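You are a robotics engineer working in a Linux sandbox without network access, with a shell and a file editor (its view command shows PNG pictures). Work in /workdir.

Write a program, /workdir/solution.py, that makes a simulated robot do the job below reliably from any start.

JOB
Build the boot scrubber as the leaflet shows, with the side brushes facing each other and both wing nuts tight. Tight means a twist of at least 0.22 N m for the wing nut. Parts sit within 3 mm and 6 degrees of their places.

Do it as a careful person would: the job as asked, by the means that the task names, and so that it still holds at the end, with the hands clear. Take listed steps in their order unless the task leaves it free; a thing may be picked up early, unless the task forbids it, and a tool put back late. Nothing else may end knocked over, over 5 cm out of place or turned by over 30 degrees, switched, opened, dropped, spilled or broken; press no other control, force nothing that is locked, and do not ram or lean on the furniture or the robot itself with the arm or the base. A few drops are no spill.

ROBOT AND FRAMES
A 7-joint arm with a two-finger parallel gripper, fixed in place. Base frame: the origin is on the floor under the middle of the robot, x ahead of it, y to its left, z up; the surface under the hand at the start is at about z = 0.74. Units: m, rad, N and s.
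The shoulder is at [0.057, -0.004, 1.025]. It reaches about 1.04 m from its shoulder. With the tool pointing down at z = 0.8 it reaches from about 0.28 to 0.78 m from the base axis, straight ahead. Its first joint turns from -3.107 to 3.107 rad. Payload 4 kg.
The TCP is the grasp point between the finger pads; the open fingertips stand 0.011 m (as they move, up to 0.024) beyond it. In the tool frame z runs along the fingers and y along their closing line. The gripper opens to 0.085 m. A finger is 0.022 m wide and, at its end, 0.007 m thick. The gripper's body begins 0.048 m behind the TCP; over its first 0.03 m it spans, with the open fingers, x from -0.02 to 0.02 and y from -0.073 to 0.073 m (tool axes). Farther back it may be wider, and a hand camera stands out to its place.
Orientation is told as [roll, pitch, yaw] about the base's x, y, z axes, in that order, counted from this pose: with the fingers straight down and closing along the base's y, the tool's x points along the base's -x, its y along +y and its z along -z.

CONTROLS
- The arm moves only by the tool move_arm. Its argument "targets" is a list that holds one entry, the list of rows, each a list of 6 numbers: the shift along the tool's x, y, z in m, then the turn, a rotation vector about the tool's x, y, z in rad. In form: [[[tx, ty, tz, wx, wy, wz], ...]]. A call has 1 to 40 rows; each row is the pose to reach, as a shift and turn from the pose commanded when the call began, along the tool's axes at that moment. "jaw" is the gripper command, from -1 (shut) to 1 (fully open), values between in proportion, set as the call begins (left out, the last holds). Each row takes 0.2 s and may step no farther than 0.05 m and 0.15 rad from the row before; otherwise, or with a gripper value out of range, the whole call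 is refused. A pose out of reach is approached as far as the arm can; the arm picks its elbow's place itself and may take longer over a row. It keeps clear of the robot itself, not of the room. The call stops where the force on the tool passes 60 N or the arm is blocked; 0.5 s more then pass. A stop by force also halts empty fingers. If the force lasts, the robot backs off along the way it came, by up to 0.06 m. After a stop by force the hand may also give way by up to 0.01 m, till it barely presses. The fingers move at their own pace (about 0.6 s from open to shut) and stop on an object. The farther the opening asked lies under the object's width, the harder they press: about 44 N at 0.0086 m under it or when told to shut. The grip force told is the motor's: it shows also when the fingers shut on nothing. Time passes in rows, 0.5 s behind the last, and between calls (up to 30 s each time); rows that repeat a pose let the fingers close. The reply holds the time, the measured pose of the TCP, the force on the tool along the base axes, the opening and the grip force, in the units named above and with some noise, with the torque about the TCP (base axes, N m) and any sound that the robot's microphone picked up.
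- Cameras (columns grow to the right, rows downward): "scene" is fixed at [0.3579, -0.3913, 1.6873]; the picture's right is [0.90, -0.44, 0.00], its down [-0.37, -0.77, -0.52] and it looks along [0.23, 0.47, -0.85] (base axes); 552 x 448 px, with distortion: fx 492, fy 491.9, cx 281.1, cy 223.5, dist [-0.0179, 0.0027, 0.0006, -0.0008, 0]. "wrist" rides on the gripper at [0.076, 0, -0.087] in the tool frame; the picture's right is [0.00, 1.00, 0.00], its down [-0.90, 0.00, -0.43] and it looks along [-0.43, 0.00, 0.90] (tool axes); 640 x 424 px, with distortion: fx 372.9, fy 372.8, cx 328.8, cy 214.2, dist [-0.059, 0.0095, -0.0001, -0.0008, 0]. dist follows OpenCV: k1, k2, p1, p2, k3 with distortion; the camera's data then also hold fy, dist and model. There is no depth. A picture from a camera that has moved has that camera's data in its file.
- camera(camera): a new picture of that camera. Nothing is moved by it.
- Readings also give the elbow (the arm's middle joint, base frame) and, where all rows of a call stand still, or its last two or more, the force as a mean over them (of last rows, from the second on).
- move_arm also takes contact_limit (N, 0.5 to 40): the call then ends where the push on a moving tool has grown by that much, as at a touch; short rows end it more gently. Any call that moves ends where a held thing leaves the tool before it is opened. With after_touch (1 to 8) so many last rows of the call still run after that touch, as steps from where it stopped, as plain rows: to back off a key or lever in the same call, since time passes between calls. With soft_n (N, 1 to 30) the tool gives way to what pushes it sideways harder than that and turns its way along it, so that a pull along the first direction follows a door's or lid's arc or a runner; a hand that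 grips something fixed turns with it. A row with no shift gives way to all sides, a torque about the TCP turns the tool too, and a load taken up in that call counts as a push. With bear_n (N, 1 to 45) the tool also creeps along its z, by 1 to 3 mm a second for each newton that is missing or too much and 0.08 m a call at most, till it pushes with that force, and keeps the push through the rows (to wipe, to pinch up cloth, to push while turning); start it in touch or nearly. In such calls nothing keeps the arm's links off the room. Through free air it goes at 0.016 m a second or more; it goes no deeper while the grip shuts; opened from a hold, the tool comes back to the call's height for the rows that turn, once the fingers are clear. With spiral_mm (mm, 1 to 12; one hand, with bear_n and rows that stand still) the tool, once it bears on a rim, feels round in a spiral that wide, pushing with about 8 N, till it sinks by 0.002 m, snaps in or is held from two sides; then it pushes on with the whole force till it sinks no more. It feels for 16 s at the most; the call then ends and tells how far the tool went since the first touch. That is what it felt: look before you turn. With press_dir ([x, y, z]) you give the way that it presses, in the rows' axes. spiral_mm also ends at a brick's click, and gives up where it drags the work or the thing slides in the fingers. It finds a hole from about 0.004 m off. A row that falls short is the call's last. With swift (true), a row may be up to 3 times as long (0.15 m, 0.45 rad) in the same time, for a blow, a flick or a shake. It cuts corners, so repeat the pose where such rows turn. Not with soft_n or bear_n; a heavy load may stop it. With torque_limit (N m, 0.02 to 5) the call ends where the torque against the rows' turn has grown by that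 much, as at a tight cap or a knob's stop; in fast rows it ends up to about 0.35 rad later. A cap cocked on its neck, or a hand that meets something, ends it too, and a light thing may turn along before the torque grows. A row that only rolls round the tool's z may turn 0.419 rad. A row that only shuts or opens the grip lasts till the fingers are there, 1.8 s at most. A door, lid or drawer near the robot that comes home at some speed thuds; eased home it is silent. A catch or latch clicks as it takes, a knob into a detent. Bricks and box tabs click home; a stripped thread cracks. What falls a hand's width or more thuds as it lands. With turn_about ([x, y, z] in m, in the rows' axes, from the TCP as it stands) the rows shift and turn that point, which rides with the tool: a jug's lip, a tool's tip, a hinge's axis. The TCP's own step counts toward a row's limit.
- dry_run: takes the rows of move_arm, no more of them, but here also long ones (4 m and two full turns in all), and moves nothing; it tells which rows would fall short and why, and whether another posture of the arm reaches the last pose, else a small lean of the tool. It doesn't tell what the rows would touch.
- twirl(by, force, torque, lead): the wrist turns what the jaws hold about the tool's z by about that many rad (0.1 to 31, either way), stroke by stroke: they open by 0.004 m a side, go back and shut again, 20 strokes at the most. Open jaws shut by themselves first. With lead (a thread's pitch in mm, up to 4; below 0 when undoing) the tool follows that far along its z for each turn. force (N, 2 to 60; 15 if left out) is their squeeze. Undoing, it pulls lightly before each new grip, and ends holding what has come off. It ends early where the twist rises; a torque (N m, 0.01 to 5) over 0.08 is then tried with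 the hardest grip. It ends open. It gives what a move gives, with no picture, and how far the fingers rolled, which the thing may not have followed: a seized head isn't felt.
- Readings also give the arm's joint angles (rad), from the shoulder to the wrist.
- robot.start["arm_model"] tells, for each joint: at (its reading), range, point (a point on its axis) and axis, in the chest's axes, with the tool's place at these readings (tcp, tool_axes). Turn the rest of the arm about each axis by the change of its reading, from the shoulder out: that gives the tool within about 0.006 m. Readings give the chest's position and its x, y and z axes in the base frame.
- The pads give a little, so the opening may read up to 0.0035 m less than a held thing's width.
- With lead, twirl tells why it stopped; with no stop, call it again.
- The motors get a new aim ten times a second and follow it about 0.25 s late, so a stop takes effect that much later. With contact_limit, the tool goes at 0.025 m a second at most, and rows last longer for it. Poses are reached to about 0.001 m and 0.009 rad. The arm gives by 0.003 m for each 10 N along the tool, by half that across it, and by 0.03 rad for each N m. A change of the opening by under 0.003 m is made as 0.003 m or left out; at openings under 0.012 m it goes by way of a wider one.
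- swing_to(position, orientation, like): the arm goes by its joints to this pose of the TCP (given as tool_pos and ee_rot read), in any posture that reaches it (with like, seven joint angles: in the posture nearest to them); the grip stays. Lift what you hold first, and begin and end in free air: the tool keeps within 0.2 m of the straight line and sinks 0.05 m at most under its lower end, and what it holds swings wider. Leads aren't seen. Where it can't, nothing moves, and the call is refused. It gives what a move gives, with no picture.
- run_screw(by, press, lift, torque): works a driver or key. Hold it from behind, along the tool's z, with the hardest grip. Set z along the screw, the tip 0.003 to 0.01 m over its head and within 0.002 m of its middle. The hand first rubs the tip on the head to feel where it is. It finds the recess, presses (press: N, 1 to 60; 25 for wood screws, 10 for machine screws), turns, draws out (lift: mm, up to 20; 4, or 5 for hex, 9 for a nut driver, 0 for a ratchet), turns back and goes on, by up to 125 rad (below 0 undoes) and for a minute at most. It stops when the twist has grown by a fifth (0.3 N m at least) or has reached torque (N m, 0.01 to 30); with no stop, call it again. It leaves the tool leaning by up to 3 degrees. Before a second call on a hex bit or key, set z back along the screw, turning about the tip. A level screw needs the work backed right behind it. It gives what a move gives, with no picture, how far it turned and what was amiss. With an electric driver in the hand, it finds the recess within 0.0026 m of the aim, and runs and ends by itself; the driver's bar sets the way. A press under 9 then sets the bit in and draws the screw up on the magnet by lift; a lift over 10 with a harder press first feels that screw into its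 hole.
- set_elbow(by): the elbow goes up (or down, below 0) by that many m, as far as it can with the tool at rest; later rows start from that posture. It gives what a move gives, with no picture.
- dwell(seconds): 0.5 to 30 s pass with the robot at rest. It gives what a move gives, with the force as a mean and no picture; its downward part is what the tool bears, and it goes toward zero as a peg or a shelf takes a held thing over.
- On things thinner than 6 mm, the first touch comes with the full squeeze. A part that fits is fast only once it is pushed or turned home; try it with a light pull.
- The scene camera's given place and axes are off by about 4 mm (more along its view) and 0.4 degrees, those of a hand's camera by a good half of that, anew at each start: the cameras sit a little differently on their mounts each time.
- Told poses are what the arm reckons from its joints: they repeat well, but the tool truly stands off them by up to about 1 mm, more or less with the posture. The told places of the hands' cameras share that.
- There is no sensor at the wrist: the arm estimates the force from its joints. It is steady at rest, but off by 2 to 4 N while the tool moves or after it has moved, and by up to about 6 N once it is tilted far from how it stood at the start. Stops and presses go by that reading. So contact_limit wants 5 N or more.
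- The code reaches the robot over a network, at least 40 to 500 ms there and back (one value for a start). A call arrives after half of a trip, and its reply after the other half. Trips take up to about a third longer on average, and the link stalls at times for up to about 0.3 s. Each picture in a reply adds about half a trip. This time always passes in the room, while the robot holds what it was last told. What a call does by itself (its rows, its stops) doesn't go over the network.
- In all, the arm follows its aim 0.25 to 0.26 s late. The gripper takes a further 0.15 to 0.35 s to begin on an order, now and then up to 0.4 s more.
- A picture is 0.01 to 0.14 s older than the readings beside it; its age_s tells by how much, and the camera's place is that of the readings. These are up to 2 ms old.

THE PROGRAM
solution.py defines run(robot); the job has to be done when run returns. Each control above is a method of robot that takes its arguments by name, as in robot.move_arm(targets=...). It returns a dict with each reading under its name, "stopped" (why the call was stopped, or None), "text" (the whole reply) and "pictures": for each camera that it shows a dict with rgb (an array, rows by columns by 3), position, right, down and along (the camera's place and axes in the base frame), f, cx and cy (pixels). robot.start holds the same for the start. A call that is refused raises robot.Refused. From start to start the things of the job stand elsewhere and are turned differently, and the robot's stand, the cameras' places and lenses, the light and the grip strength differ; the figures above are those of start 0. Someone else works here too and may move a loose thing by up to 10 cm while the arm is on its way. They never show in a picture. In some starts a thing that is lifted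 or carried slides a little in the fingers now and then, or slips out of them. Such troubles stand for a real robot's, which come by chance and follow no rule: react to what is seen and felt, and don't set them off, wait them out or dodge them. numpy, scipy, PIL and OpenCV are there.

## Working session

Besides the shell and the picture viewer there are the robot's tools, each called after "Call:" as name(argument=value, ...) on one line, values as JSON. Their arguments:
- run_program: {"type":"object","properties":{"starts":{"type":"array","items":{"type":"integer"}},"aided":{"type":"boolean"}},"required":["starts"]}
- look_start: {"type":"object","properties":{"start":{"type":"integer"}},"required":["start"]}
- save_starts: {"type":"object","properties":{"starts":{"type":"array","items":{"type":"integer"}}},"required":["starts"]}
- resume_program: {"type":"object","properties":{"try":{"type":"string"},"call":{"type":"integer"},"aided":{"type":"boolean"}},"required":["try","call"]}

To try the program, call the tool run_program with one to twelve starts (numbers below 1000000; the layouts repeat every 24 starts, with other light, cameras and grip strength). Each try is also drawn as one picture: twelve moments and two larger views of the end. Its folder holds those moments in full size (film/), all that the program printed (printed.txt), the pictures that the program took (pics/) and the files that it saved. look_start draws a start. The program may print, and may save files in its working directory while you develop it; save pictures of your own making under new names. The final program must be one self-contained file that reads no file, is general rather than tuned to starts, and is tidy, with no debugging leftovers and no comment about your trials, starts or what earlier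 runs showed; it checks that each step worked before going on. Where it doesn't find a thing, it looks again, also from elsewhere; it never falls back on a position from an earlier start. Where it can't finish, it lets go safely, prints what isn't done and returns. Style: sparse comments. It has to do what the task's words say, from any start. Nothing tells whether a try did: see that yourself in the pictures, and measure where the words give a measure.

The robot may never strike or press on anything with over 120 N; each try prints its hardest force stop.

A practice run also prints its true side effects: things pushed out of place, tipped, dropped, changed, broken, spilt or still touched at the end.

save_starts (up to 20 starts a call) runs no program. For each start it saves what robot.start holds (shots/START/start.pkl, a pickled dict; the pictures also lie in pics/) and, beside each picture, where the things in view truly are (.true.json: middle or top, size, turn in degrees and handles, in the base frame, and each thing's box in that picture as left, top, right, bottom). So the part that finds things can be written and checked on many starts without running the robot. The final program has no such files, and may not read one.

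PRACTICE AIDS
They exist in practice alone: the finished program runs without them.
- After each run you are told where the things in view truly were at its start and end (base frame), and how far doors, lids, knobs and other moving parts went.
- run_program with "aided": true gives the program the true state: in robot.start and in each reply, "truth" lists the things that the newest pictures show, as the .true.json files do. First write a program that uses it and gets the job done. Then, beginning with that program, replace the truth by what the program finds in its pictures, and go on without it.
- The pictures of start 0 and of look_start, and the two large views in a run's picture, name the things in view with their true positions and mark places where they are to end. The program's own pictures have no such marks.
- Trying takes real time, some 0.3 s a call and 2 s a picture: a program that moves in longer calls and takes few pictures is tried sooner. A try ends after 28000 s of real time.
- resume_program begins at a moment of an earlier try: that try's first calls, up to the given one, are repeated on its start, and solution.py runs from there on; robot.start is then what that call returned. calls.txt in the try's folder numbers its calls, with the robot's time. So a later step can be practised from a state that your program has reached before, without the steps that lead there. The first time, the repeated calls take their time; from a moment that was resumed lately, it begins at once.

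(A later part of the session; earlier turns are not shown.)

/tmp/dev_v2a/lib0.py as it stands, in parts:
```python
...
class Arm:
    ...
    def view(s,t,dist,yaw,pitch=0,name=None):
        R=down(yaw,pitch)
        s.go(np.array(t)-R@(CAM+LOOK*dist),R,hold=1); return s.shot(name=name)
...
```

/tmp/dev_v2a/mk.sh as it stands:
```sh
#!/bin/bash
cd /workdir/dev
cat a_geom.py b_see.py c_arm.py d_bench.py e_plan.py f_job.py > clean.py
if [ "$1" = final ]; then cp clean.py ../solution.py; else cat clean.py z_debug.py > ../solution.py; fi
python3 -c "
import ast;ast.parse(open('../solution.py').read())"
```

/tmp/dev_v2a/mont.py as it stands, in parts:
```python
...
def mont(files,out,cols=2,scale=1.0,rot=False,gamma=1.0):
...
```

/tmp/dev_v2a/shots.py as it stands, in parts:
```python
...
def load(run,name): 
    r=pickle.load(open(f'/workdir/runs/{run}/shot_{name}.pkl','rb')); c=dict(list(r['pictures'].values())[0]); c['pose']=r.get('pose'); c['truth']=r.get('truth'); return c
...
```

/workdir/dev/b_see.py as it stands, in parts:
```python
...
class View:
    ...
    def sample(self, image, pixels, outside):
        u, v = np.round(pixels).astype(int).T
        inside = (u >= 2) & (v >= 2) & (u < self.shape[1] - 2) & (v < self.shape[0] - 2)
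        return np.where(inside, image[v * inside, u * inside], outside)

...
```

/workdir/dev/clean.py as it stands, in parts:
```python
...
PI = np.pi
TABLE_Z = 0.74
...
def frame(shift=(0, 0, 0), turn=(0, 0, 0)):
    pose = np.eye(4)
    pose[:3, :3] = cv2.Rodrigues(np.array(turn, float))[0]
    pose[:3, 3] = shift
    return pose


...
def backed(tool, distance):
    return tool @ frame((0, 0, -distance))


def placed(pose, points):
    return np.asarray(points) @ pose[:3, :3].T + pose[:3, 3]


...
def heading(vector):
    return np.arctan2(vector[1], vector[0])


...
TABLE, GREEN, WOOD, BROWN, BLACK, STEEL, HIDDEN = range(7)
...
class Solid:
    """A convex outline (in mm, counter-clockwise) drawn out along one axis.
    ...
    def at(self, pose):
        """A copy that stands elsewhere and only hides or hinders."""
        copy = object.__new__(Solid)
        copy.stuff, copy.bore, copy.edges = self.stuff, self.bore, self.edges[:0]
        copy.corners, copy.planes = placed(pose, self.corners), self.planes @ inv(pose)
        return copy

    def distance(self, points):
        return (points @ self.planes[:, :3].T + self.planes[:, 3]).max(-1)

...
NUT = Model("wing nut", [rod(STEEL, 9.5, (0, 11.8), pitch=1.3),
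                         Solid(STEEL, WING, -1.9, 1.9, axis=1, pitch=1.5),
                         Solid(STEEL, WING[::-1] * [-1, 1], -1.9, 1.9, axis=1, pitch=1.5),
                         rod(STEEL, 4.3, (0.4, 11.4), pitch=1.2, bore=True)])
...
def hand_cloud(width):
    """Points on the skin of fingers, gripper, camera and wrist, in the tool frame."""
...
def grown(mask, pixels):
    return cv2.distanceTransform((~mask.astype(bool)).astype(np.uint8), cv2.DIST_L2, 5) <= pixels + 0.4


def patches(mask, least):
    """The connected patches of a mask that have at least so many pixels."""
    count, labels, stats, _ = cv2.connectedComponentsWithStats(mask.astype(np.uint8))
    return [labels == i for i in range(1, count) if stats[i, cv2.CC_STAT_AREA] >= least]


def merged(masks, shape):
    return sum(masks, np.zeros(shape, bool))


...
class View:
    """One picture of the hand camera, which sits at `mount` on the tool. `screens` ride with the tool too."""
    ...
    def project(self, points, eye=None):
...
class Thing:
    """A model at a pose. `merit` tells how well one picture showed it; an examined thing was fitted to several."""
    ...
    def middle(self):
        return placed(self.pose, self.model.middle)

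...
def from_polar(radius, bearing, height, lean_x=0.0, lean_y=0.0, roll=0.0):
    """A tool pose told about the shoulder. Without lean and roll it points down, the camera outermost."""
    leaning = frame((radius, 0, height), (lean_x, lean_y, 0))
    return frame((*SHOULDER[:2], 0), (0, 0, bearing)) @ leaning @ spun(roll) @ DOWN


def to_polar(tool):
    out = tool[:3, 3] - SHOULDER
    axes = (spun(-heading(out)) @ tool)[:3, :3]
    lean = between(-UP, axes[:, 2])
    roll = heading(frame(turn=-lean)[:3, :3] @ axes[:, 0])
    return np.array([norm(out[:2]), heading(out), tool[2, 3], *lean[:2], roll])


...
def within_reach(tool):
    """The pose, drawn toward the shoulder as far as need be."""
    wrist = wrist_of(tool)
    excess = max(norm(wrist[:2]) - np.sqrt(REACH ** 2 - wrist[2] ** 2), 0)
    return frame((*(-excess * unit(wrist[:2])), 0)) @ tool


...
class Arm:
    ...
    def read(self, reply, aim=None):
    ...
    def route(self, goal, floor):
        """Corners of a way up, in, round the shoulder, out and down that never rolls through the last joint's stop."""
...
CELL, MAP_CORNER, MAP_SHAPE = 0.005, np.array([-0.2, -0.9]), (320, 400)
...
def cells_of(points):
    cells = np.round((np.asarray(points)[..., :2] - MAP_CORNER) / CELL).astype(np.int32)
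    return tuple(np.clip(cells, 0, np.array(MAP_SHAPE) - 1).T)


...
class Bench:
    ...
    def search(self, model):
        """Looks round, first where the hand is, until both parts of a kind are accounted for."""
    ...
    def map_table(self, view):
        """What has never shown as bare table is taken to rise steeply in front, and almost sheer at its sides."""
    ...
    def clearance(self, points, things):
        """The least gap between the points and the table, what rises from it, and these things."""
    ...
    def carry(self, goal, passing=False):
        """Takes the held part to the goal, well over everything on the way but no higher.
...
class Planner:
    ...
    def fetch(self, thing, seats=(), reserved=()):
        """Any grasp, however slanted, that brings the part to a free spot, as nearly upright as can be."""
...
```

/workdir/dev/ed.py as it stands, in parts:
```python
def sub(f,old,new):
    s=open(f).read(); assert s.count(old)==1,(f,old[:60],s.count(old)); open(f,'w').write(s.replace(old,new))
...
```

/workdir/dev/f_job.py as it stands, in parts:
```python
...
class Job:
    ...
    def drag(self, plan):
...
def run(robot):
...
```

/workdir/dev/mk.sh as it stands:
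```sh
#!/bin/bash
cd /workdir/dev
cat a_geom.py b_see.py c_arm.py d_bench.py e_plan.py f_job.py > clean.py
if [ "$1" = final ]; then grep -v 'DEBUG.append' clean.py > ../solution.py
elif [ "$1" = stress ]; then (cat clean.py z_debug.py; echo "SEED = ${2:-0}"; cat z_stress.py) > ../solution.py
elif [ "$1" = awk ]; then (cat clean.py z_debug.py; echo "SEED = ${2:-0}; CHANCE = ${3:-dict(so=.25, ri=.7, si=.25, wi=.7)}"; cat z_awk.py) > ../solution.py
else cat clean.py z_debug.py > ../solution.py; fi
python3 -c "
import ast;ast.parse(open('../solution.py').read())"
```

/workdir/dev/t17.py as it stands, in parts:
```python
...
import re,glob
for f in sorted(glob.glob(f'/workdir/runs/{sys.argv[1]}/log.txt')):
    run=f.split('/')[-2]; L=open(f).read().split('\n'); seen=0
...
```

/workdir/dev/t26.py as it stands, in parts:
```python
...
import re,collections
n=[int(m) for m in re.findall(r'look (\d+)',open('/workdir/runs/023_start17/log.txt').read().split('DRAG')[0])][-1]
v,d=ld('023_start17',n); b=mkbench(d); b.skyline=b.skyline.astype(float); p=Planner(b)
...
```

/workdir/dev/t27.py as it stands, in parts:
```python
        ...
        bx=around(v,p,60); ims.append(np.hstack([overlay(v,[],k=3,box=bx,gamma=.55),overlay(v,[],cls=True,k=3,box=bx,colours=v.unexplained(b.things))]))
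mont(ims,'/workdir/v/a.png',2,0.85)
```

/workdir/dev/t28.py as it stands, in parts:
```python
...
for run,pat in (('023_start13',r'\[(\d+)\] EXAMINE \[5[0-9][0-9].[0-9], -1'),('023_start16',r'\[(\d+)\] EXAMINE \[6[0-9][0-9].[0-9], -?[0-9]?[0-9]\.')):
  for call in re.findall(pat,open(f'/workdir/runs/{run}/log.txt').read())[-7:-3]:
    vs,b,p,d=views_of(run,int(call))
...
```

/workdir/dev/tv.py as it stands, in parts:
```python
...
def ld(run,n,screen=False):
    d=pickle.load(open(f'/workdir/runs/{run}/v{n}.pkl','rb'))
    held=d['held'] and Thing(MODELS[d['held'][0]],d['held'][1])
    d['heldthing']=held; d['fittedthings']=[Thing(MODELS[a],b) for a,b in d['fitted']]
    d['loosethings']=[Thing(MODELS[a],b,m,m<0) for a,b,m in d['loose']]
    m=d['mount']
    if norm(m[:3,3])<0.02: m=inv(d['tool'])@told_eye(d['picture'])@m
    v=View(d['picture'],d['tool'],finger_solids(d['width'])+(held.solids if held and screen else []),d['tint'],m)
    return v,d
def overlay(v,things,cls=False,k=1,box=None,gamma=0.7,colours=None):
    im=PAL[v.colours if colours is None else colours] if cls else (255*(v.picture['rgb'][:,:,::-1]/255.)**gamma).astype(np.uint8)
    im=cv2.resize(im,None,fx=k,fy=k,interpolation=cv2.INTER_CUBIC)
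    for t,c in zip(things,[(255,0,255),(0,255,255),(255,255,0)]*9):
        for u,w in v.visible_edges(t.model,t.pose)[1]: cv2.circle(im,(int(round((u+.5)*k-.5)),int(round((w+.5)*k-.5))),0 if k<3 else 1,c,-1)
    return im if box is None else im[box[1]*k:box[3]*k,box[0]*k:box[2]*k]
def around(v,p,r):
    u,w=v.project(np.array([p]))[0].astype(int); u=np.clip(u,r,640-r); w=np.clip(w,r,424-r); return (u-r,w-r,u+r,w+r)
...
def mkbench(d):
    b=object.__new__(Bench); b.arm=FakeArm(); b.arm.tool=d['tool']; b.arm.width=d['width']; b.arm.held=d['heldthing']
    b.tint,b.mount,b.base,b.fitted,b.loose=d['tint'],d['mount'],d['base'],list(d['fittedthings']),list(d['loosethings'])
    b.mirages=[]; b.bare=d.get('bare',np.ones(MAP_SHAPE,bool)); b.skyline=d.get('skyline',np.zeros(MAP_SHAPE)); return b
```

```bash
cd /workdir/dev; python3 - <<'E'
from tv import *
c=np.array([[0.7685,-0.1544,0.74],[0.9626,-0.1633,0.74]])
ims=[]
for n in (2,3,24,33,54,73,76,77,78,88):
    v,d=ld('024_start65',n)
    im=overlay(v,[],k=1)
    for u,w in v.project(c): cv2.drawMarker(im,(int(u),int(w)),(0,0,255),cv2.MARKER_TILTED_CROSS,7,1)
    x0,y0,x1,y1=around(v,c[0],50)
    im=cv2.resize(im[y0:y1,x0:x1],None,fx=2.5,fy=2.5); cv2.putText(im,str(n),(4,16),0,0.5,(0,0,255),1)
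    ims.append(im)
mont(ims,'/workdir/v/a.png',5)
E
ls /workdir/shots/17 /workdir/shots/17/pics; grep -i -o '{[^{]*leaflet[^}]*}' /workdir/shots/17/*/*scene*.true.json /workdir/shots/17/*scene*.true.json 2>/dev/null | head -2
```

```text
/workdir/shots/17:
pics
start.pkl

/workdir/shots/17/pics:
000_scene.json
000_scene.png
000_scene.true.json
000_wrist.json
000_wrist.png
000_wrist.true.json
```

View /workdir/v/a.png

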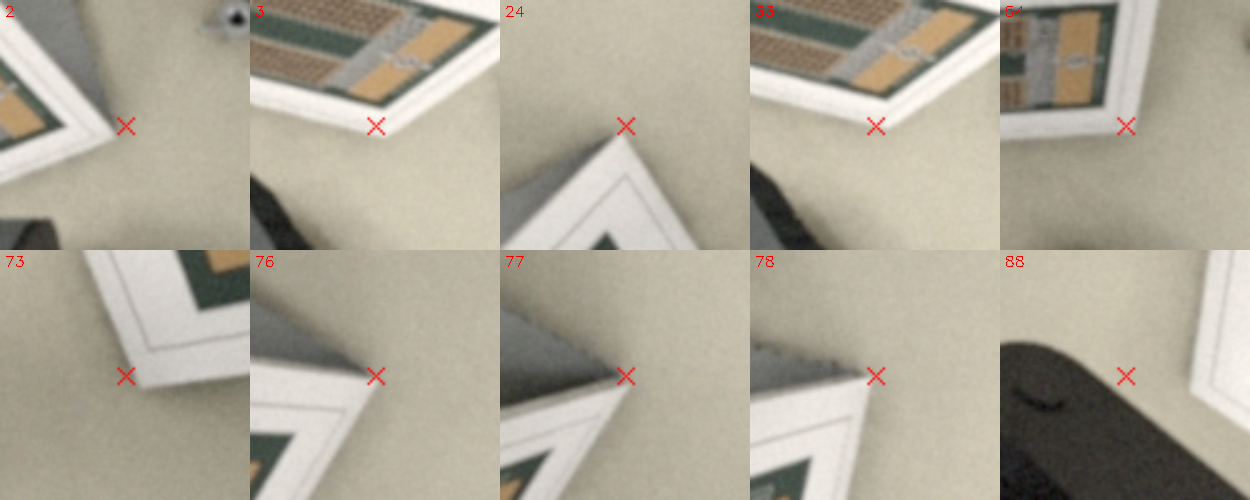

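```bash
cd /workdir/dev; python3 - <<'E'
import json
d=json.load(open('/workdir/shots/17/pics/000_scene.true.json'))
for t in (d if isinstance(d,list) else d.get('things',d)):
    print({k:v for k,v in t.items() if k!='box'})
E
cat t21.py; sed -n 1,80p b_see.py
```

```text
{'name': 'scrubber base', 'centre': [0.536, 0.046, 0.795], 'size': [0.24, 0.145, 0.111], 'yaw': -168.0, 'tilt': 0, 'foot_top_z': [0.74, 0.851]}
{'name': 'sole brush', 'centre': [0.7, 0.312, 0.759], 'size': [0.11, 0.04, 0.038], 'yaw': 60.0, 'tilt': 0, 'foot_top_z': [0.74, 0.778]}
{'name': 'riser sleeve', 'centre': [0.522, 0.216, 0.76], 'size': [0.022, 0.021, 0.04], 'yaw': -81.0, 'tilt': 0, 'foot_top_z': [0.74, 0.78]}
{'name': 'side brush', 'centre': [0.434, 0.248, 0.762], 'size': [0.052, 0.12, 0.045], 'yaw': 155.0, 'tilt': 0, 'foot_top_z': [0.74, 0.785]}
{'name': 'sole brush', 'centre': [0.538, -0.377, 0.759], 'size': [0.11, 0.04, 0.038], 'yaw': -17.0, 'tilt': 0, 'foot_top_z': [0.74, 0.778]}
{'name': 'riser sleeve', 'centre': [0.74, 0.043, 0.76], 'size': [0.022, 0.021, 0.04], 'yaw': -10.0, 'tilt': 0, 'foot_top_z': [0.74, 0.78]}
{'name': 'side brush', 'centre': [0.662, -0.134, 0.762], 'size': [0.052, 0.12, 0.045], 'yaw': 146.0, 'tilt': 0, 'foot_top_z': [0.74, 0.785]}
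{'name': 'wing nut', 'centre': [0.638, 0.501, 0.751], 'size': [0.043, 0.019, 0.022], 'yaw': 56.0, 'tilt': 0, 'foot_top_z': [0.74, 0.762]}
{'name': 'wing nut', 'centre': [0.799, -0.236, 0.751], 'size': [0.043, 0.019, 0.022], 'yaw': -90.0, 'tilt': 0, 'foot_top_z': [0.74, 0.762]}
from tv import *
from scipy.ndimage import distance_transform_edt
v,d=ld('022_start41',29); b=mkbench(d); sky=d['skyline'].astype(float)
tool=frame([.7927,-.2003,.8227]); tool[:3,:3]=Rotation.from_euler('xyz',[-0.005, 0.494, 1.756]).as_matrix()@np.diag([-1,1,-1])
P=placed(tool,hand_cloud(.085))
for sy in (3,6,12,20,40):
    b.skyline=np.minimum(distance_transform_edt(sky>0,(3*CELL,sy*CELL)),.3)
    g=P[:,2]-TABLE_Z-b.skyline[cells_of(P)]; k=g.argmin(); print(sy,g[k],P[k],hand_cloud(.085)[k], [round(b.clearance(placed(backed(tool,-x),hand_cloud(.085)),[]),3) for x in (.03,.06)])
i,j=cells_of(np.array([.85,-.16]))
for r in range(i-14,i+15,2): print(round(r*CELL+MAP_CORNER[0],3),''.join('#' if x else '.' for x in sky[r,j-14:j+15]>0))
print((j-14)*CELL+MAP_CORNER[1])
# ---------------------------------------------------------------- seeing

def log_colours(rgb):
    """Red and blue against green, and brightness, all as logarithms."""
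    logs = np.log(cv2.GaussianBlur(rgb.astype(np.float32), (0, 0), 1.0) + 8)
    return logs[..., 0] - logs[..., 1], logs[..., 2] - logs[..., 1], logs[..., 1]


def table_tint(picture):
    """The commonest colour among the brighter pixels."""
    red, blue, light = log_colours(picture["rgb"])
    bright = light > np.median(light) - 0.2
    counts, reds, blues = np.histogram2d(red[bright], blue[bright], 60, [(-0.2, 0.4), (-0.5, 0.1)])
    i, j = np.unravel_index(cv2.blur(counts, (3, 3)).argmax(), counts.shape)
    near = bright & (np.hypot(red - reds[i], blue - blues[j]) < 0.04)
    return np.array([np.median(values[near]) for values in (red, blue, light)])


def grown(mask, pixels):
    return cv2.distanceTransform((~mask.astype(bool)).astype(np.uint8), cv2.DIST_L2, 5) <= pixels + 0.4


def patches(mask, least):
    """The connected patches of a mask that have at least so many pixels."""
    count, labels, stats, _ = cv2.connectedComponentsWithStats(mask.astype(np.uint8))
    return [labels == i for i in range(1, count) if stats[i, cv2.CC_STAT_AREA] >= least]


def merged(masks, shape):
    return sum(masks, np.zeros(shape, bool))


def hull(mask):
    filled = np.zeros(mask.shape, np.uint8)
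    if mask.any():
        cv2.fillConvexPoly(filled, cv2.convexHull(cv2.findNonZero(mask.astype(np.uint8))), 1)
    return filled > 0


def told_eye(picture):
    eye = frame(picture["position"])
    eye[:3, :3] = np.transpose([picture["right"], picture["down"], picture["along"]])
    return eye


class View:
    """One picture of the hand camera, which sits at `mount` on the tool. `screens` ride with the tool too."""

    def __init__(self, picture, tool, screens, tint, mount):
        self.picture, self.tool, self.screens, self.tint = picture, tool, screens, tint
        self.eye = tool @ mount
        self.shape = picture["rgb"].shape[:2]
        self.lens = np.array([[picture["f"], 0, picture["cx"]], [0, picture["fy"], picture["cy"]], [0, 0, 1]])
        self.scale = picture["f"] / (self.eye[2, 3] - TABLE_Z)
        self.smooth = cv2.GaussianBlur(picture["rgb"].astype(np.float32), (0, 0), 0.7)

    def project(self, points, eye=None):
        eye = self.eye if eye is None else eye
        local = (points - eye[:3, 3]) @ eye[:3, :3]
        x, y = np.clip(local[:, :2] / np.maximum(local[:, 2:], 0.005), -2, 2).T
        k1, k2, p1, p2, k3 = self.picture["dist"]
        rr = x * x + y * y
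        gain = 1 + rr * (k1 + rr * (k2 + rr * k3))
        bent = np.stack([x * gain + 2 * p1 * x * y + p2 * (rr + 2 * x * x),
                         y * gain + 2 * p2 * x * y + p1 * (rr + 2 * y * y)], 1)
        return bent * self.lens.diagonal()[:2] + self.lens[:2, 2]

    def ray(self, pixel):
        x, y = cv2.undistortPoints(np.array([[pixel]], float), self.lens, np.array(self.picture["dist"], float))[0, 0]
        return unit(self.eye[:3, :3] @ [x, y, 1])

    def at_height(self, pixel, z):
        ray = self.ray(pixel)
        return self.eye[:3, 3] + ray * (z - self.eye[2, 3]) / min(ray[2], -0.05)

    def sample(self, image, pixels, outside):
        u, v = np.round(pixels).astype(int).T
        inside = (u >= 2) & (v >= 2) & (u < self.shape[1] - 2) & (v < self.shape[0] - 2)
        return np.where(inside, image[v * inside, u * inside], outside)
```

```bash
cd /workdir/dev; cat > t29.py <<'E'
from tv import *
# true leaflet: tent, right end at these corners
a,c=np.array([0.7685,-0.1544]),np.array([0.9626,-0.1633])
ang=heading(c-a); W=norm(c-a); H=np.sqrt(0.297**2-(W/2)**2)
tent=Solid(0,[(0,0),(W*1e3,0),(W*500,H*1e3)],0,420,axis=1)
T=frame((*a,TABLE_Z),(0,0,ang)); tent=tent.at(T)
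def dist(tool,w):
    P=placed(tool,hand_cloud(w)); g=tent.distance(P); k=g.argmin(); return round(g[k]*1e3,1),np.round(hand_cloud(w)[k]*1e3),np.round(P[k],3)
def pose(p,r):
    t=frame(np.array(p)/1e3); t[:3,:3]=Rotation.from_euler('xyz',r).as_matrix()@np.diag([-1,1,-1]); return t
if __name__=='__main__':
    print(W,H)
    v,d=ld('024_start65',78); b=mkbench(d); b.skyline=b.skyline.astype(float)
    for n in (76,77,78):
        print(n,dist(ld('024_start65',n)[0].tool,.085))
    g=pose([798.1,-230.0,769.2],[-0.002, 0.497, 1.754])
    for back in (.09,.06,.03,0): print(back,dist(backed(g,back),.045),round(b.clearance(placed(backed(g,back),hand_cloud(.045)),[]),4))
    i,j=cells_of(np.array([.82,-.16]))
    for r in range(i-14,i+15,2): print(round(r*CELL+MAP_CORNER[0],3),''.join('#' if x else '.' for x in b.skyline[r,j-14:j+15]>0))
    print((j-14)*CELL+MAP_CORNER[1])
    arm=object.__new__(Arm); arm.aim=arm.tool=g; arm.joints=[0,0,0,0,0,0,-1.349]; arm.width=.0185
    arm.held=Thing(NUT,inv(g)@frame((.799,-.236,.74),(0,0,-PI/2))); b.arm=arm
    out=[]
    def travel(goal,floor): out.extend(from_polar(*p) for leg in arm.route(goal,floor) for p in leg)
    arm.travel=travel
    b.carry(pose([564.9,-184.2,826.0],[-0.002,0.499,-2.436]))
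    for t in out[::8]: print(np.round(to_polar(t),2),dist(within_reach(t),.019))
E
python3 t29.py
```

```text
0.19430393717060912 0.28066081842679785
76 (np.float64(-3.7), array([ -2., -59.,  -6.]), array([ 0.82 , -0.152,  0.876]))
77 (np.float64(-7.8), array([-10., -80., -61.]), array([ 0.844, -0.149,  0.932]))
78 (np.float64(-29.6), array([-10., -80., -61.]), array([ 0.861, -0.127,  0.914]))
0.09 (np.float64(-21.6), array([-20., -60., -50.]), array([ 0.842, -0.136,  0.883])) 0.0283
0.06 (np.float64(-14.1), array([-14., -53., -78.]), array([ 0.836, -0.143,  0.884])) -0.0039
0.03 (np.float64(-15.9), array([-28., -48., -90.]), array([ 0.83 , -0.141,  0.862])) 0.0272
0 (np.float64(-15.7), array([ -33.,  -43., -114.]), array([ 0.825, -0.14 ,  0.854])) 0.0077
0.75 .............................
0.76 .............................
0.77 .............................
0.78 .............................
0.79 .............................
0.8 .............................
0.81 ...............#########.....
0.82 ...............##############
0.83 ...............##############
0.84 ...............##############
0.85 ...............##############
0.86 ...............##############
0.87 ...............##############
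0.88 ...............##############
0.89 ...............##############
-0.22999999999999998
[ 0.77 -0.3   0.77 -0.44 -0.23 -1.09] (np.float64(-15.7), array([ -33.,  -43., -114.]), array([ 0.825, -0.14 ,  0.854]))
[ 0.77 -0.3   0.78 -0.44 -0.23 -1.09] (np.float64(-13.6), array([ -21.,  -50., -126.]), array([ 0.833, -0.144,  0.881]))
[ 0.77 -0.3   0.79 -0.44 -0.23 -1.09] (np.float64(-12.5), array([ -28.,  -48., -114.]), array([ 0.83 , -0.144,  0.879]))
[ 0.77 -0.3   0.8  -0.44 -0.23 -1.09] (np.float64(-9.7), array([-39., -39., -90.]), array([ 0.822, -0.147,  0.864]))
[ 0.77 -0.3   0.81 -0.44 -0.23 -1.09] (np.float64(-7.9), array([ -21.,  -50., -114.]), array([ 0.834, -0.149,  0.905]))
[ 0.77 -0.3   0.82 -0.44 -0.23 -1.09] (np.float64(-6.6), array([ -28.,  -48., -102.]), array([ 0.831, -0.15 ,  0.901]))
[ 0.74 -0.3   0.82 -0.44 -0.23 -1.09] (np.float64(7.0), array([-14., -53., -78.]), array([ 0.811, -0.162,  0.886]))
[ 0.71 -0.3   0.82 -0.44 -0.23 -1.09] (np.float64(28.5), array([  2., -48., -48.]), array([ 0.781, -0.182,  0.868]))
[ 0.68 -0.3   0.82 -0.44 -0.23 -1.09] (np.float64(54.6), array([  2., -24.,  12.]), array([ 0.734, -0.205,  0.815]))
[ 0.66 -0.3   0.82 -0.42 -0.23 -1.04] (np.float64(74.4), array([ 12., -24.,  12.]), array([ 0.715, -0.206,  0.819]))
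[ 0.65 -0.31  0.83 -0.34 -0.23 -0.84] (np.float64(84.1), array([ 12., -24.,  12.]), array([ 0.704, -0.2  ,  0.818]))
[ 0.64 -0.31  0.83 -0.26 -0.24 -0.65] (np.float64(92.0), array([100., -30., -76.]), array([ 0.733, -0.231,  0.93 ]))
[ 0.62 -0.32  0.83 -0.18 -0.24 -0.46] (np.float64(93.7), array([100., -30., -76.]), array([ 0.731, -0.221,  0.927]))
[ 0.61 -0.32  0.83 -0.1  -0.24 -0.27] (np.float64(99.1), array([100., -30., -76.]), array([ 0.725, -0.208,  0.925]))
[ 0.6  -0.32  0.83 -0.03 -0.24 -0.07] (np.float64(108.6), array([100., -30., -76.]), array([ 0.716, -0.194,  0.925]))
[ 0.59 -0.33  0.83  0.05 -0.24  0.12] (np.float64(122.3), array([100., -30., -76.]), array([ 0.702, -0.18 ,  0.926]))
[ 0.58 -0.33  0.83  0.13 -0.24  0.31] (np.float64(137.4), array([100.,  30., -76.]), array([ 0.684, -0.226,  0.925]))
[ 0.57 -0.34  0.83  0.21 -0.24  0.5 ] (np.float64(148.0), array([100.,  30., -76.]), array([ 0.674, -0.212,  0.927]))
[ 0.56 -0.34  0.83  0.29 -0.24  0.7 ] (np.float64(162.7), array([100.,  30., -76.]), array([ 0.66 , -0.198,  0.931]))
[ 0.55 -0.35  0.83  0.37 -0.24  0.89] (np.float64(178.8), array([12., 18., 24.]), array([ 0.601, -0.189,  0.808]))
[ 0.54 -0.35  0.83  0.44 -0.24  1.06] (np.float64(187.8), array([12., 18., 24.]), array([ 0.593, -0.184,  0.81 ]))
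[ 0.54 -0.35  0.83  0.44 -0.24  1.06] (np.float64(187.8), array([12., 18., 24.]), array([ 0.593, -0.184,  0.81 ]))
[ 0.54 -0.35  0.83  0.44 -0.24  1.06] (np.float64(187.8), array([12., 18., 24.]), array([ 0.593, -0.184,  0.81 ]))
[ 0.54 -0.35  0.83  0.44 -0.24  1.06] (np.float64(187.8), array([12., 18., 24.]), array([ 0.593, -0.184,  0.81 ]))
[ 0.54 -0.35  0.83  0.44 -0.24  1.06] (np.float64(187.8), array([12., 18., 24.]), array([ 0.593, -0.184,  0.81 ]))
[ 0.54 -0.35  0.83  0.44 -0.24  1.06] (np.float64(187.8), array([12., 18., 24.]), array([ 0.593, -0.184,  0.81 ]))
[ 0.54 -0.35  0.83  0.44 -0.24  1.06] (np.float64(187.8), array([12., 18., 24.]), array([ 0.593, -0.184,  0.81 ]))
[ 0.54 -0.35  0.83  0.44 -0.24  1.06] (np.float64(187.8), array([12., 18., 24.]), array([ 0.593, -0.184,  0.81 ]))
[ 0.54 -0.35  0.83  0.44 -0.24  1.06] (np.float64(187.8), array([12., 18., 24.]), array([ 0.593, -0.184,  0.81 ]))
```

```bash
cd /workdir/dev; sed -n 80,175p b_see.py; python3 - <<'E'
from tv import *
c=np.array([[x,y,0.74] for x in (.785,.80,.82) for y in (-.14,-.1,-.05,0,.05)])
ims=[]
for n in range(1,79):
    v,d=ld('024_start65',n)
    s=v.sample((v.colours==TABLE)&v.top,v.project(c),False)
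    if s.any(): print(n,s.astype(int), d['bare'][cells_of(c)].astype(int))
    if n in (2,3,4): ims+= [overlay(v,[]),overlay(v,[],cls=True)]
mont(ims,'/workdir/v/a.png',2,0.8)
E
```

```text
    def cover(self, solids, pose):
        mask = np.zeros(self.shape, np.uint8)
        for solid in solids:
            pixels = np.round(self.project(placed(pose, solid.corners))).astype(np.int32)
            cv2.fillConvexPoly(mask, cv2.convexHull(pixels), 1)
        return mask > 0

    @cached_property
    def hand(self):
        return grown(self.cover(self.screens, self.tool), 4)

    @cached_property
    def colours(self):
        red, blue, light = (values - tint for values, tint in zip(log_colours(self.picture["rgb"]), self.tint))
        plain = (np.abs(red) < 0.05) & (np.abs(blue) < 0.05) & (light > -0.7)
        if plain.mean() > 0.05:
            light = light - np.median(light[plain])
        colours = np.full(self.shape, TABLE, np.uint8)
        colours[blue > 0.055] = STEEL
        colours[(light < -0.9) | ((light < -0.65) & (blue > 0.04))] = BLACK
        colours[(red < -0.15) & (blue < 0.1)] = GREEN
        warm = (red > 0.085) & (red - blue > 0.15)
        colours[warm] = np.where((light < -1.0) | (red > 0.33), BROWN, WOOD)[warm]
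        colours[self.hand] = HIDDEN
        return colours

    @cached_property
    def foreign(self):
        """The leaflet and other big pale things."""
        pale = cv2.morphologyEx((self.colours == STEEL).astype(np.uint8), cv2.MORPH_OPEN, np.ones((5, 5), np.uint8))
        return merged(map(hull, patches(grown(pale, 4), (0.055 * self.scale) ** 2)), self.shape)

    @cached_property
    def top(self):
        """The table top, which is smooth and of one colour, with all that lies on it."""
        light = cv2.GaussianBlur(log_colours(self.picture["rgb"])[2], (0, 0), 1.2)
        smooth = np.hypot(*np.gradient(light)) < 0.012
        table = cv2.erode((smooth & (self.colours == TABLE)).astype(np.uint8), np.ones((5, 5), np.uint8))
        outline, bay = hull(merged(patches(table, 12000), self.shape)), 0.04 * self.scale
        bare = merged(patches(~grown(self.colours != TABLE, 2) & outline, 12000), self.shape)
        return outline & ~self.foreign | ~grown(~grown(bare, bay), bay)

    def unexplained(self, things):
        """The colours, less those that these things account for. The base's plate stays, as a background."""
        colours = self.colours.copy()
        solids = [solid for thing in things for solid in thing.solids if solid.corners[:, 2].max() > TABLE_Z + 0.02]
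        for stuff in range(GREEN, HIDDEN):
            cover = grown(self.cover([solid for solid in solids if solid.stuff == stuff], np.eye(4)), 4)
            usual = (AGREEMENT[stuff][self.colours] > 0) & ((self.colours != STEEL) | (stuff == STEEL))
            colours[cover & usual] = HIDDEN
        return colours

    def match(self, model, pose, colours):
        """Summed agreement of the model's colours with the picture, pixels seen, pixels in all."""
        pixels = self.project(placed(pose, model.corners))
        low = np.floor(pixels.min(0)).astype(int)
        high = np.ceil(pixels.max(0)).astype(int) + 1
        if (high - low).max() > 1200:
            return 0.0, 0, 1
        drawn = np.zeros((high - low)[::-1], np.uint8)
        outlines = np.split(np.round((pixels - low) * 8).astype(np.int32), model.splits)
        for i in np.argsort(-norm(placed(pose, model.middles) - self.eye[:3, 3], axis=1)):
            cv2.fillConvexPoly(drawn, cv2.convexHull(outlines[i]), model.solids[i].stuff, shift=3)
        (u0, v0), (u1, v1) = (np.clip(corner, 0, self.shape[::-1]) for corner in (low, high))
        inside = drawn[max(v0 - low[1], 0):max(v1 - low[1], 0), max(u0 - low[0], 0):max(u1 - low[0], 0)]
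        if inside.size == 0:
            return 0.0, 0, 1
        pairs = np.bincount((inside * 7 + colours[v0:v1, u0:u1]).ravel(), minlength=42).reshape(6, 7)[1:]
        return float((pairs * AGREEMENT[1:]).sum()), pairs[:, :HIDDEN].sum(), max(np.count_nonzero(drawn), 1)

    def agreement(self, model, pose):
        """Mean agreement of the model's colours with the picture, and the share of it that is in sight."""
        agreement, seen, whole = self.match(model, pose, self.colours)
        return agreement / max(seen, 1), seen / whole

    def shows_gone(self, model, pose):
        """Whether much bare table shows where a big thing should be."""
        colours = self.colours[self.cover(model.solids, pose) & ~self.hand]
        return len(colours) > (0.1 * self.scale) ** 2 and np.mean(colours == TABLE) > 0.14

    def visible_edges(self, model, pose):
        """Edge samples of the model that show: points in its frame, pixels, and normals in the picture."""
        eye = placed(inv(pose), self.eye[:3, 3])
        points, tangents, left, right = model.edges.transpose(1, 0, 2)
        front_left, front_right = ((normal * (eye - points)).sum(1) > 0 for normal in (left, right))
        bend = (left * right).sum(1)
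        keep = np.where((bend > 0.6) & (bend < 0.9999), front_left != front_right, front_left | front_right)
        points, tangents = points[keep], tangents[keep]
        pixels = self.project(placed(pose, points))
        along = self.project(placed(pose, points + 1e-4 * tangents)) - pixels
        keep = ~self.sample(self.hand, pixels, True)
        for solid in model.solids:
            keep &= ~solid.hides(eye, points)
        return points[keep], pixels[keep], unit(along[keep])[:, ::-1] * [1, -1]

6 [0 0 1 0 0 0 0 0 0 0 0 0 0 0 0] [0 0 0 0 0 0 0 0 0 0 0 0 0 0 0]
```

View /workdir/v/a.png

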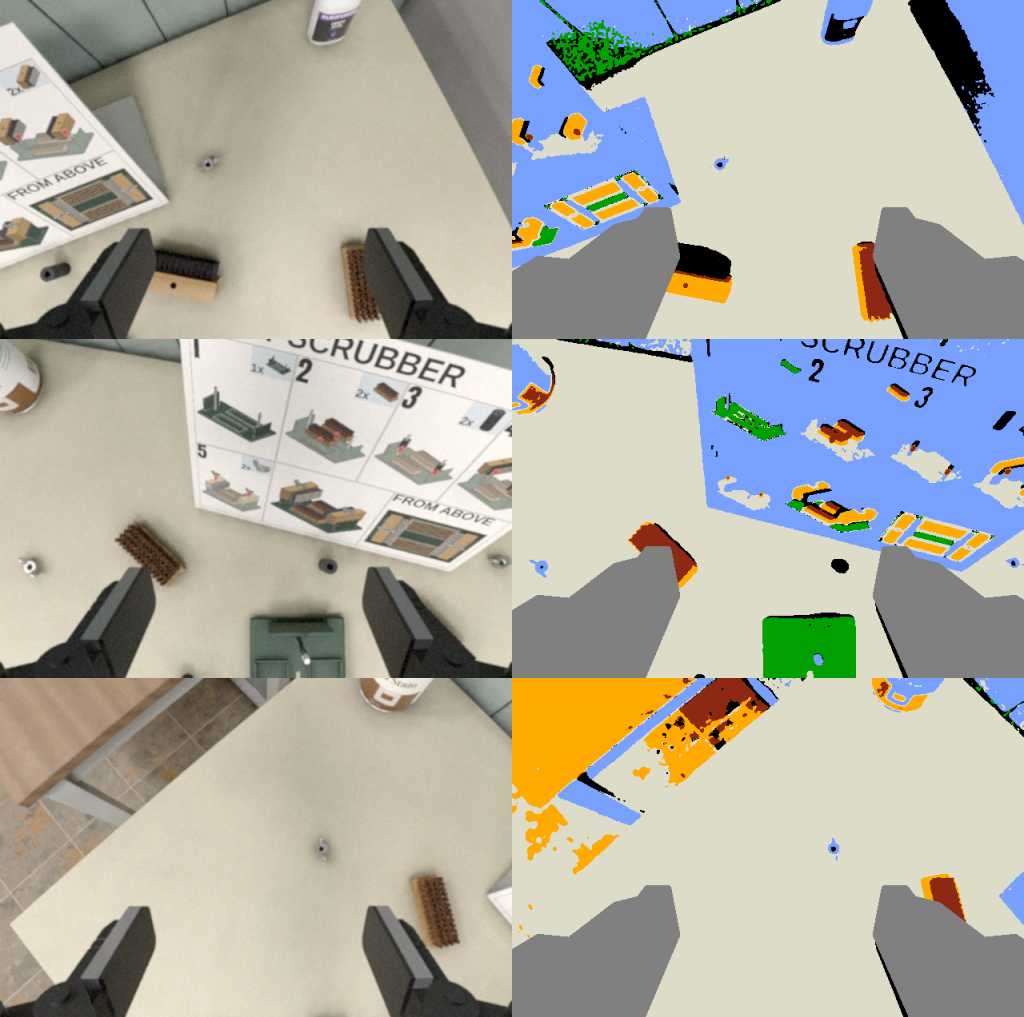

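```bash
cd /workdir/dev; python3 - <<'E'
from tv import *
last=None
for n in range(1,95):
    try: d=pickle.load(open(f'/workdir/runs/024_start65/v{n}.pkl','rb'))
    except: break
    i,j=cells_of(np.array([.82,0.05]))
    m=d['skyline'][i-14:i+6,j-46:j+48]>0
    if last is None or abs(int(m.sum())-int(last.sum()))>25:
        print(n,m.sum(),[(a,np.round(b[:3,3],2).tolist()) for a,b,_ in d['loose'] if b[0,3]>.7])
        if m.any():
            for r in range(0,20,2): print(round((i-14+r)*CELL+MAP_CORNER[0],3),''.join('#' if x else '.' for x in m[r]))
        last=m
E
```

```text
1 0 []
10 1172 [('riser sleeve', [0.74, 0.04, 0.74]), ('sole brush', [0.7, 0.31, 0.74])]
0.75 ..............................................................................................
0.76 ..............................................................................................
0.77 ..............................................................................................
0.78 ......#####################################################################...................
0.79 ......################################################################################........
0.8 .....###################################################################################......
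0.81 .....###################################################################################......
0.82 .....###################################################################################......
0.83 .....###################################################################################......
0.84 .....###################################################################################......
23 1139 [('riser sleeve', [0.74, 0.04, 0.74])]
0.75 ..............................................................................................
0.76 ..............................................................................................
0.77 ..............................................................................................
0.78 ......############################################............................................
0.79 ......################################################################################........
0.8 .....###################################################################################......
0.81 .....###################################################################################......
0.82 .....###################################################################################......
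0.83 .....###################################################################################......
0.84 .....###################################################################################......
78 1002 [('wing nut', [0.8, -0.24, 0.74]), ('wing nut', [0.93, -0.49, 0.74])]
0.75 ..............................................................................................
0.76 ..............................................................................................
0.77 ..............................................................................................
0.78 ........................##########################............................................
0.79 ........................##############################################################........
0.8 ........................################################################################......
0.81 .....#########.........#################################################################......
0.82 .....###################################################################################......
0.83 .....###################################################################################......
0.84 .....###################################################################################......
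```

```bash
cd /workdir/dev; cp -r /workdir/dev /tmp/dev_backup_1540 2>/dev/null; grep -n "\.top\b" *.py | grep -E "^(a_|b_|c_|d_|e_|f_)"; cat ed.py; python3 - <<'E'
from tv import *
v,d=ld('024_start65',77)
m=(v.colours==TABLE)&v.top
mont([overlay(v,[]),overlay(v,[],cls=True),np.dstack([m*255]*3).astype(np.uint8),np.dstack([v.top*255]*3).astype(np.uint8)],'/workdir/v/a.png',2,0.7)
E
```

```text
b_see.py:315:    pixel = densest(np.isin(view.colours, model.stuffs) & view.top, 0.04 * view.scale)
b_see.py:329:        seeds = np.isin(colours, models[0].stuffs) & view.top & small_patches(blobs, 7 * girth * length)
b_see.py:373:        colours = [np.where(view.foreign & ~view.top, HIDDEN, seen) for view, seen in zip(views, colours)]
d_bench.py:189:        seeds = np.isin(view.unexplained(self.things), model.stuffs) & (view.top | view.cover(BASE.solids, self.base))
d_bench.py:219:        self.bare |= view.sample((view.colours == TABLE) & view.top, view.project(cells), False).reshape(MAP_SHAPE)
def sub(f,old,new):
    s=open(f).read(); assert s.count(old)==1,(f,old[:60],s.count(old)); open(f,'w').write(s.replace(old,new))
def span(f,a,b,new):
    s=open(f).read(); i=s.index(a); j=s.index(b,i) if b else len(s); open(f,'w').write(s[:i]+new+s[j:])
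A,B,C,D,E,F,Z='a_geom.py','b_see.py','c_arm.py','d_bench.py','e_plan.py','f_job.py','z_debug.py'
```

View /workdir/v/a.png

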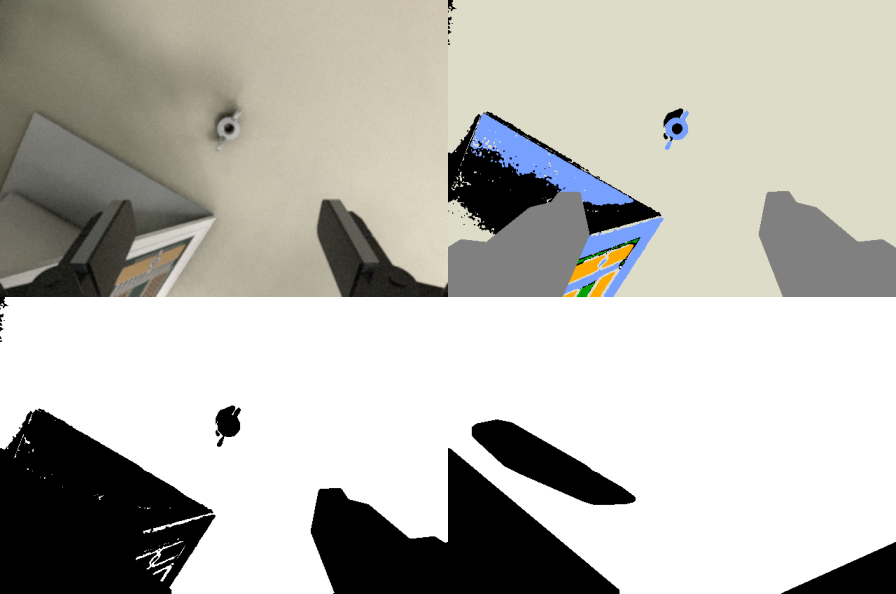

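```bash
cd /workdir/dev; python3 - <<'E'
from ed import *
sub(B,'''    def unexplained(self, things):''','''    @cached_property
    def bare(self):
        """Where the table top itself shows. Specks and lines of its colour may be print."""
        return merged(patches(~grown(self.colours != TABLE, 2) & self.top, 2500), self.shape)

    def unexplained(self, things):''')
sub(D,'view.sample((view.colours == TABLE) & view.top, view.project(cells), False)','view.sample(view.bare, view.project(cells), False)')
E
cat > t30.py <<'E'
from tv import *
import glob,re
from multiprocessing import Pool
def go(run):
    log=open(f'/workdir/runs/{run}/log.txt').read().split('\n')
    noted=[1,2,3,4,5]
    for a,b in zip(log,log[1:]):
        m=re.search(r'look (\d+)',a)
        if m and 'PLAN' in b: noted.append(int(m[1]))
    _,d10=ld(run,10); out=[]
    maps=[]
    for old in (1,0):
        b=mkbench(d10); b.bare=np.zeros(MAP_SHAPE,bool); first=None
        for n in noted:
            v,d=ld(run,n)
            if n>5: b.base,b.loose,b.fitted=d['base'],d['loosethings'],d['fittedthings']
            else: v=View(v.picture,v.tool,v.screens,d10['tint'],d10['mount'])
            if old: v.bare=(v.colours==TABLE)&v.top
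            b.map_table(v)
            if n==5: first=b.skyline>0
        maps+=[first,b.skyline>0]
    im=np.hstack([np.dstack([255*~maps[k+2],255*~maps[k],255*~maps[k]]).astype(np.uint8)[70:270,40:340] for k in (0,1)])
    for t in d10['loosethings']:
        i,j=cells_of(t.middle); cv2.circle(im,(int(j-40),int(i-70)),2,(0,0,255),-1)
    cv2.putText(im,run[4:],(4,16),0,0.5,(0,255,0),1)
    return im
if __name__=='__main__':
    runs=sorted(f.split('/')[-1] for f in glob.glob(f'/workdir/runs/{sys.argv[1]}'))
    with Pool(4) as p: ims=p.map(go,runs)
    mont(ims,'/workdir/v/a.png',2)
E
nproc; time python3 t30.py '024_*'
```

```text
2
real	0m23.294s
user	0m43.726s
sys	0m1.828s
```

View /workdir/v/a.png

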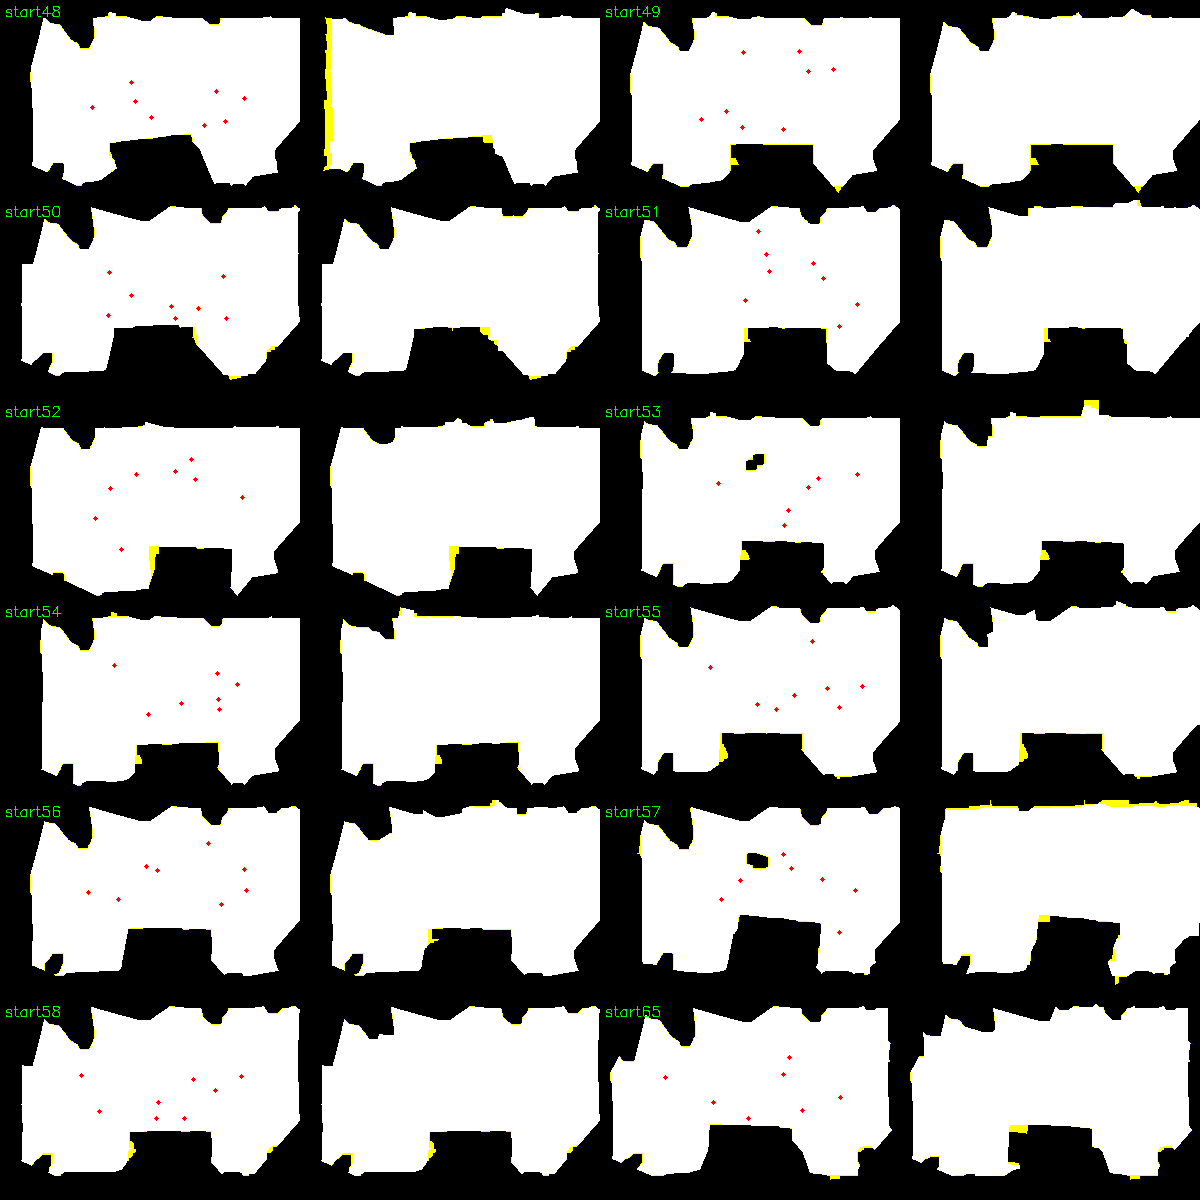

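```bash
cd /workdir/dev; cat > t31.py <<'E'
from t29 import *
import re
for run in ('024_start65','022_start41'):
    log=open(f'/workdir/runs/{run}/log.txt').read().split('\n')
    noted=[1,2,3,4,5]; keys=[]
    for a,b in zip(log,log[1:]):
        m=re.search(r'look (\d+)',a)
        if m and 'PLAN' in b:
            noted.append(int(m[1]))
            if 'wing nut [79' in b or 'wing nut [80' in b: keys.append(int(m[1]))
    _,d10=ld(run,10); b=mkbench(d10); b.bare=np.zeros(MAP_SHAPE,bool)
    for n in noted:
        v,d=ld(run,n)
        if n>5: b.base,b.loose,b.fitted=d['base'],d['loosethings'],d['fittedthings']
        else: v=View(v.picture,v.tool,v.screens,d10['tint'],d10['mount'])
        b.map_table(v)
        if n in keys:
            b.arm.tool=v.tool; p=Planner(b)
            nut=[t for t in b.loose if t.model is NUT and abs(t.middle[1]+.236)<.03]
            if not nut: continue
            pl=p.fetch(nut[0]) or p.drag(nut[0])
            print(run,n,pl and (np.round(to_polar(pl.tool),2),pl.opening,round(pl.width,4),[float(dist(backed(pl.tool,k),pl.opening)[0]) for k in (0,.03,.06,.09)],dist(backed(pl.tool,.11),.085)[0]))
E
python3 t31.py; python3 - <<'E'
from tv import *
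import glob
ims=[]
for n in (2,3): 
    v,d=ld('024_start65',n); print(np.round(v.eye[:3,3],3))
import json
for f in glob.glob('/workdir/shots/17/pics/000_scene.json'): print(open(f).read()[:400])
cv2.imwrite('/workdir/v/a.png',cv2.resize(cv2.imread('/workdir/shots/17/pics/000_scene.png'),None,fx=2,fy=2))
E
```

```text
024_start65 76 (array([ 0.77, -0.31,  0.77, -0.15, -0.2 , -0.64]), np.float64(0.059), np.float64(0.019), [8.0, 5.1, -0.8, 0.2], np.float64(-2.1))
024_start65 77 (array([ 0.77, -0.31,  0.77, -0.17, -0.18, -0.76]), np.float64(0.059), np.float64(0.019), [5.6, 4.3, 1.7, -4.7], np.float64(-7.5))
024_start65 78 (array([ 0.77, -0.31,  0.77, -0.16, -0.2 , -0.67]), np.float64(0.059), np.float64(0.019), [7.5, 5.3, -0.7, -0.2], np.float64(-4.0))
022_start41 29 (array([ 0.77, -0.31,  0.77, -0.15, -0.2 , -0.65]), np.float64(0.059), np.float64(0.019), [8.6, 5.8, -0.1, 0.8], np.float64(-2.3))
022_start41 37 (array([ 0.77, -0.3 ,  0.78, -0.35, -0.36, -0.77]), np.float64(0.044), np.float64(0.0038), [-4.0, -4.3, -6.6, 1.3], np.float64(-4.6))
[ 0.698 -0.285  1.22 ]
[0.744 0.146 1.219]
{"position": [0.2043, -0.569, 1.5942], "right": [0.866, -0.5001, 0.0], "down": [-0.3909, -0.6769, -0.6237], "along": [0.3119, 0.5401, -0.7817], "f": 510.4, "cx": 281.1, "cy": 223.5, "fy": 510.3, "dist": [-0.0179, 0.0027, 0.0006, -0.0008, 0], "model": "radial", "age_s": 0.12}
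```

View /workdir/v/a.png

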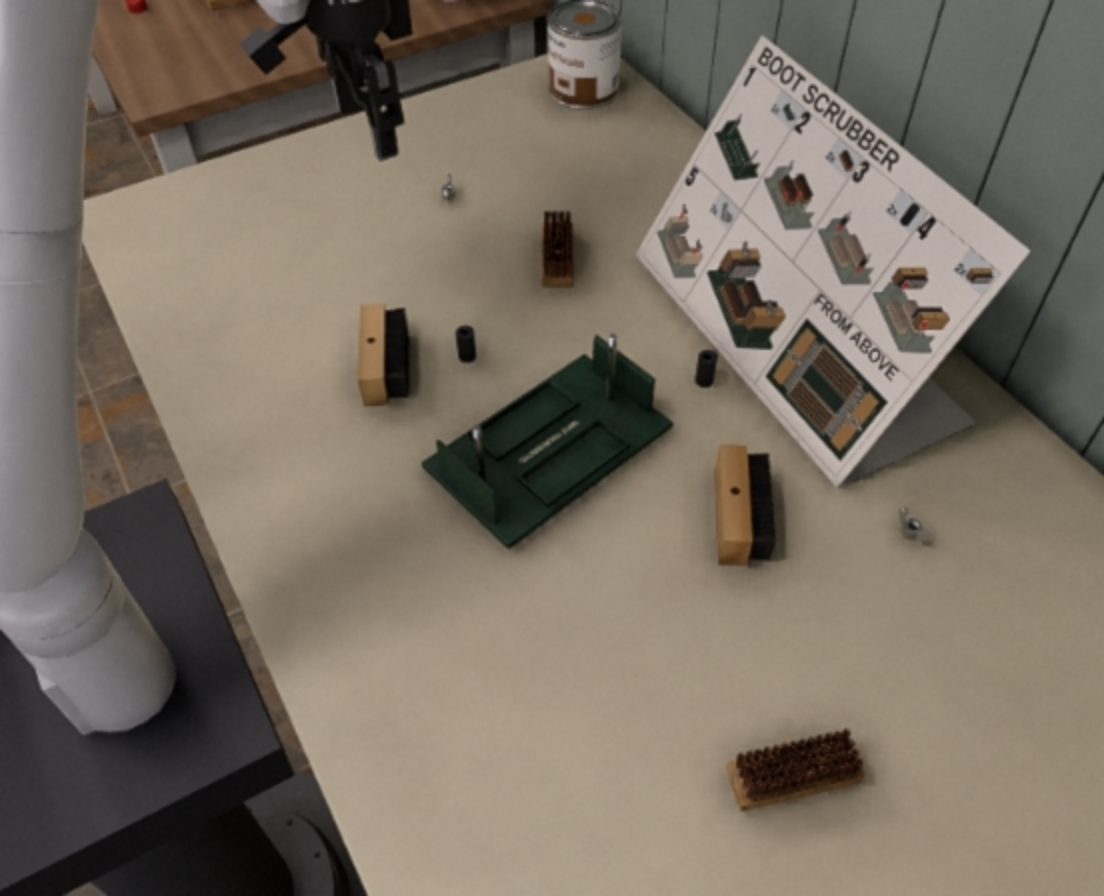

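```bash
cd /workdir; dev/mk.sh; df -h /workdir | tail -1
```

```text
/dev/vda        252G   16G   66G  20% /
```

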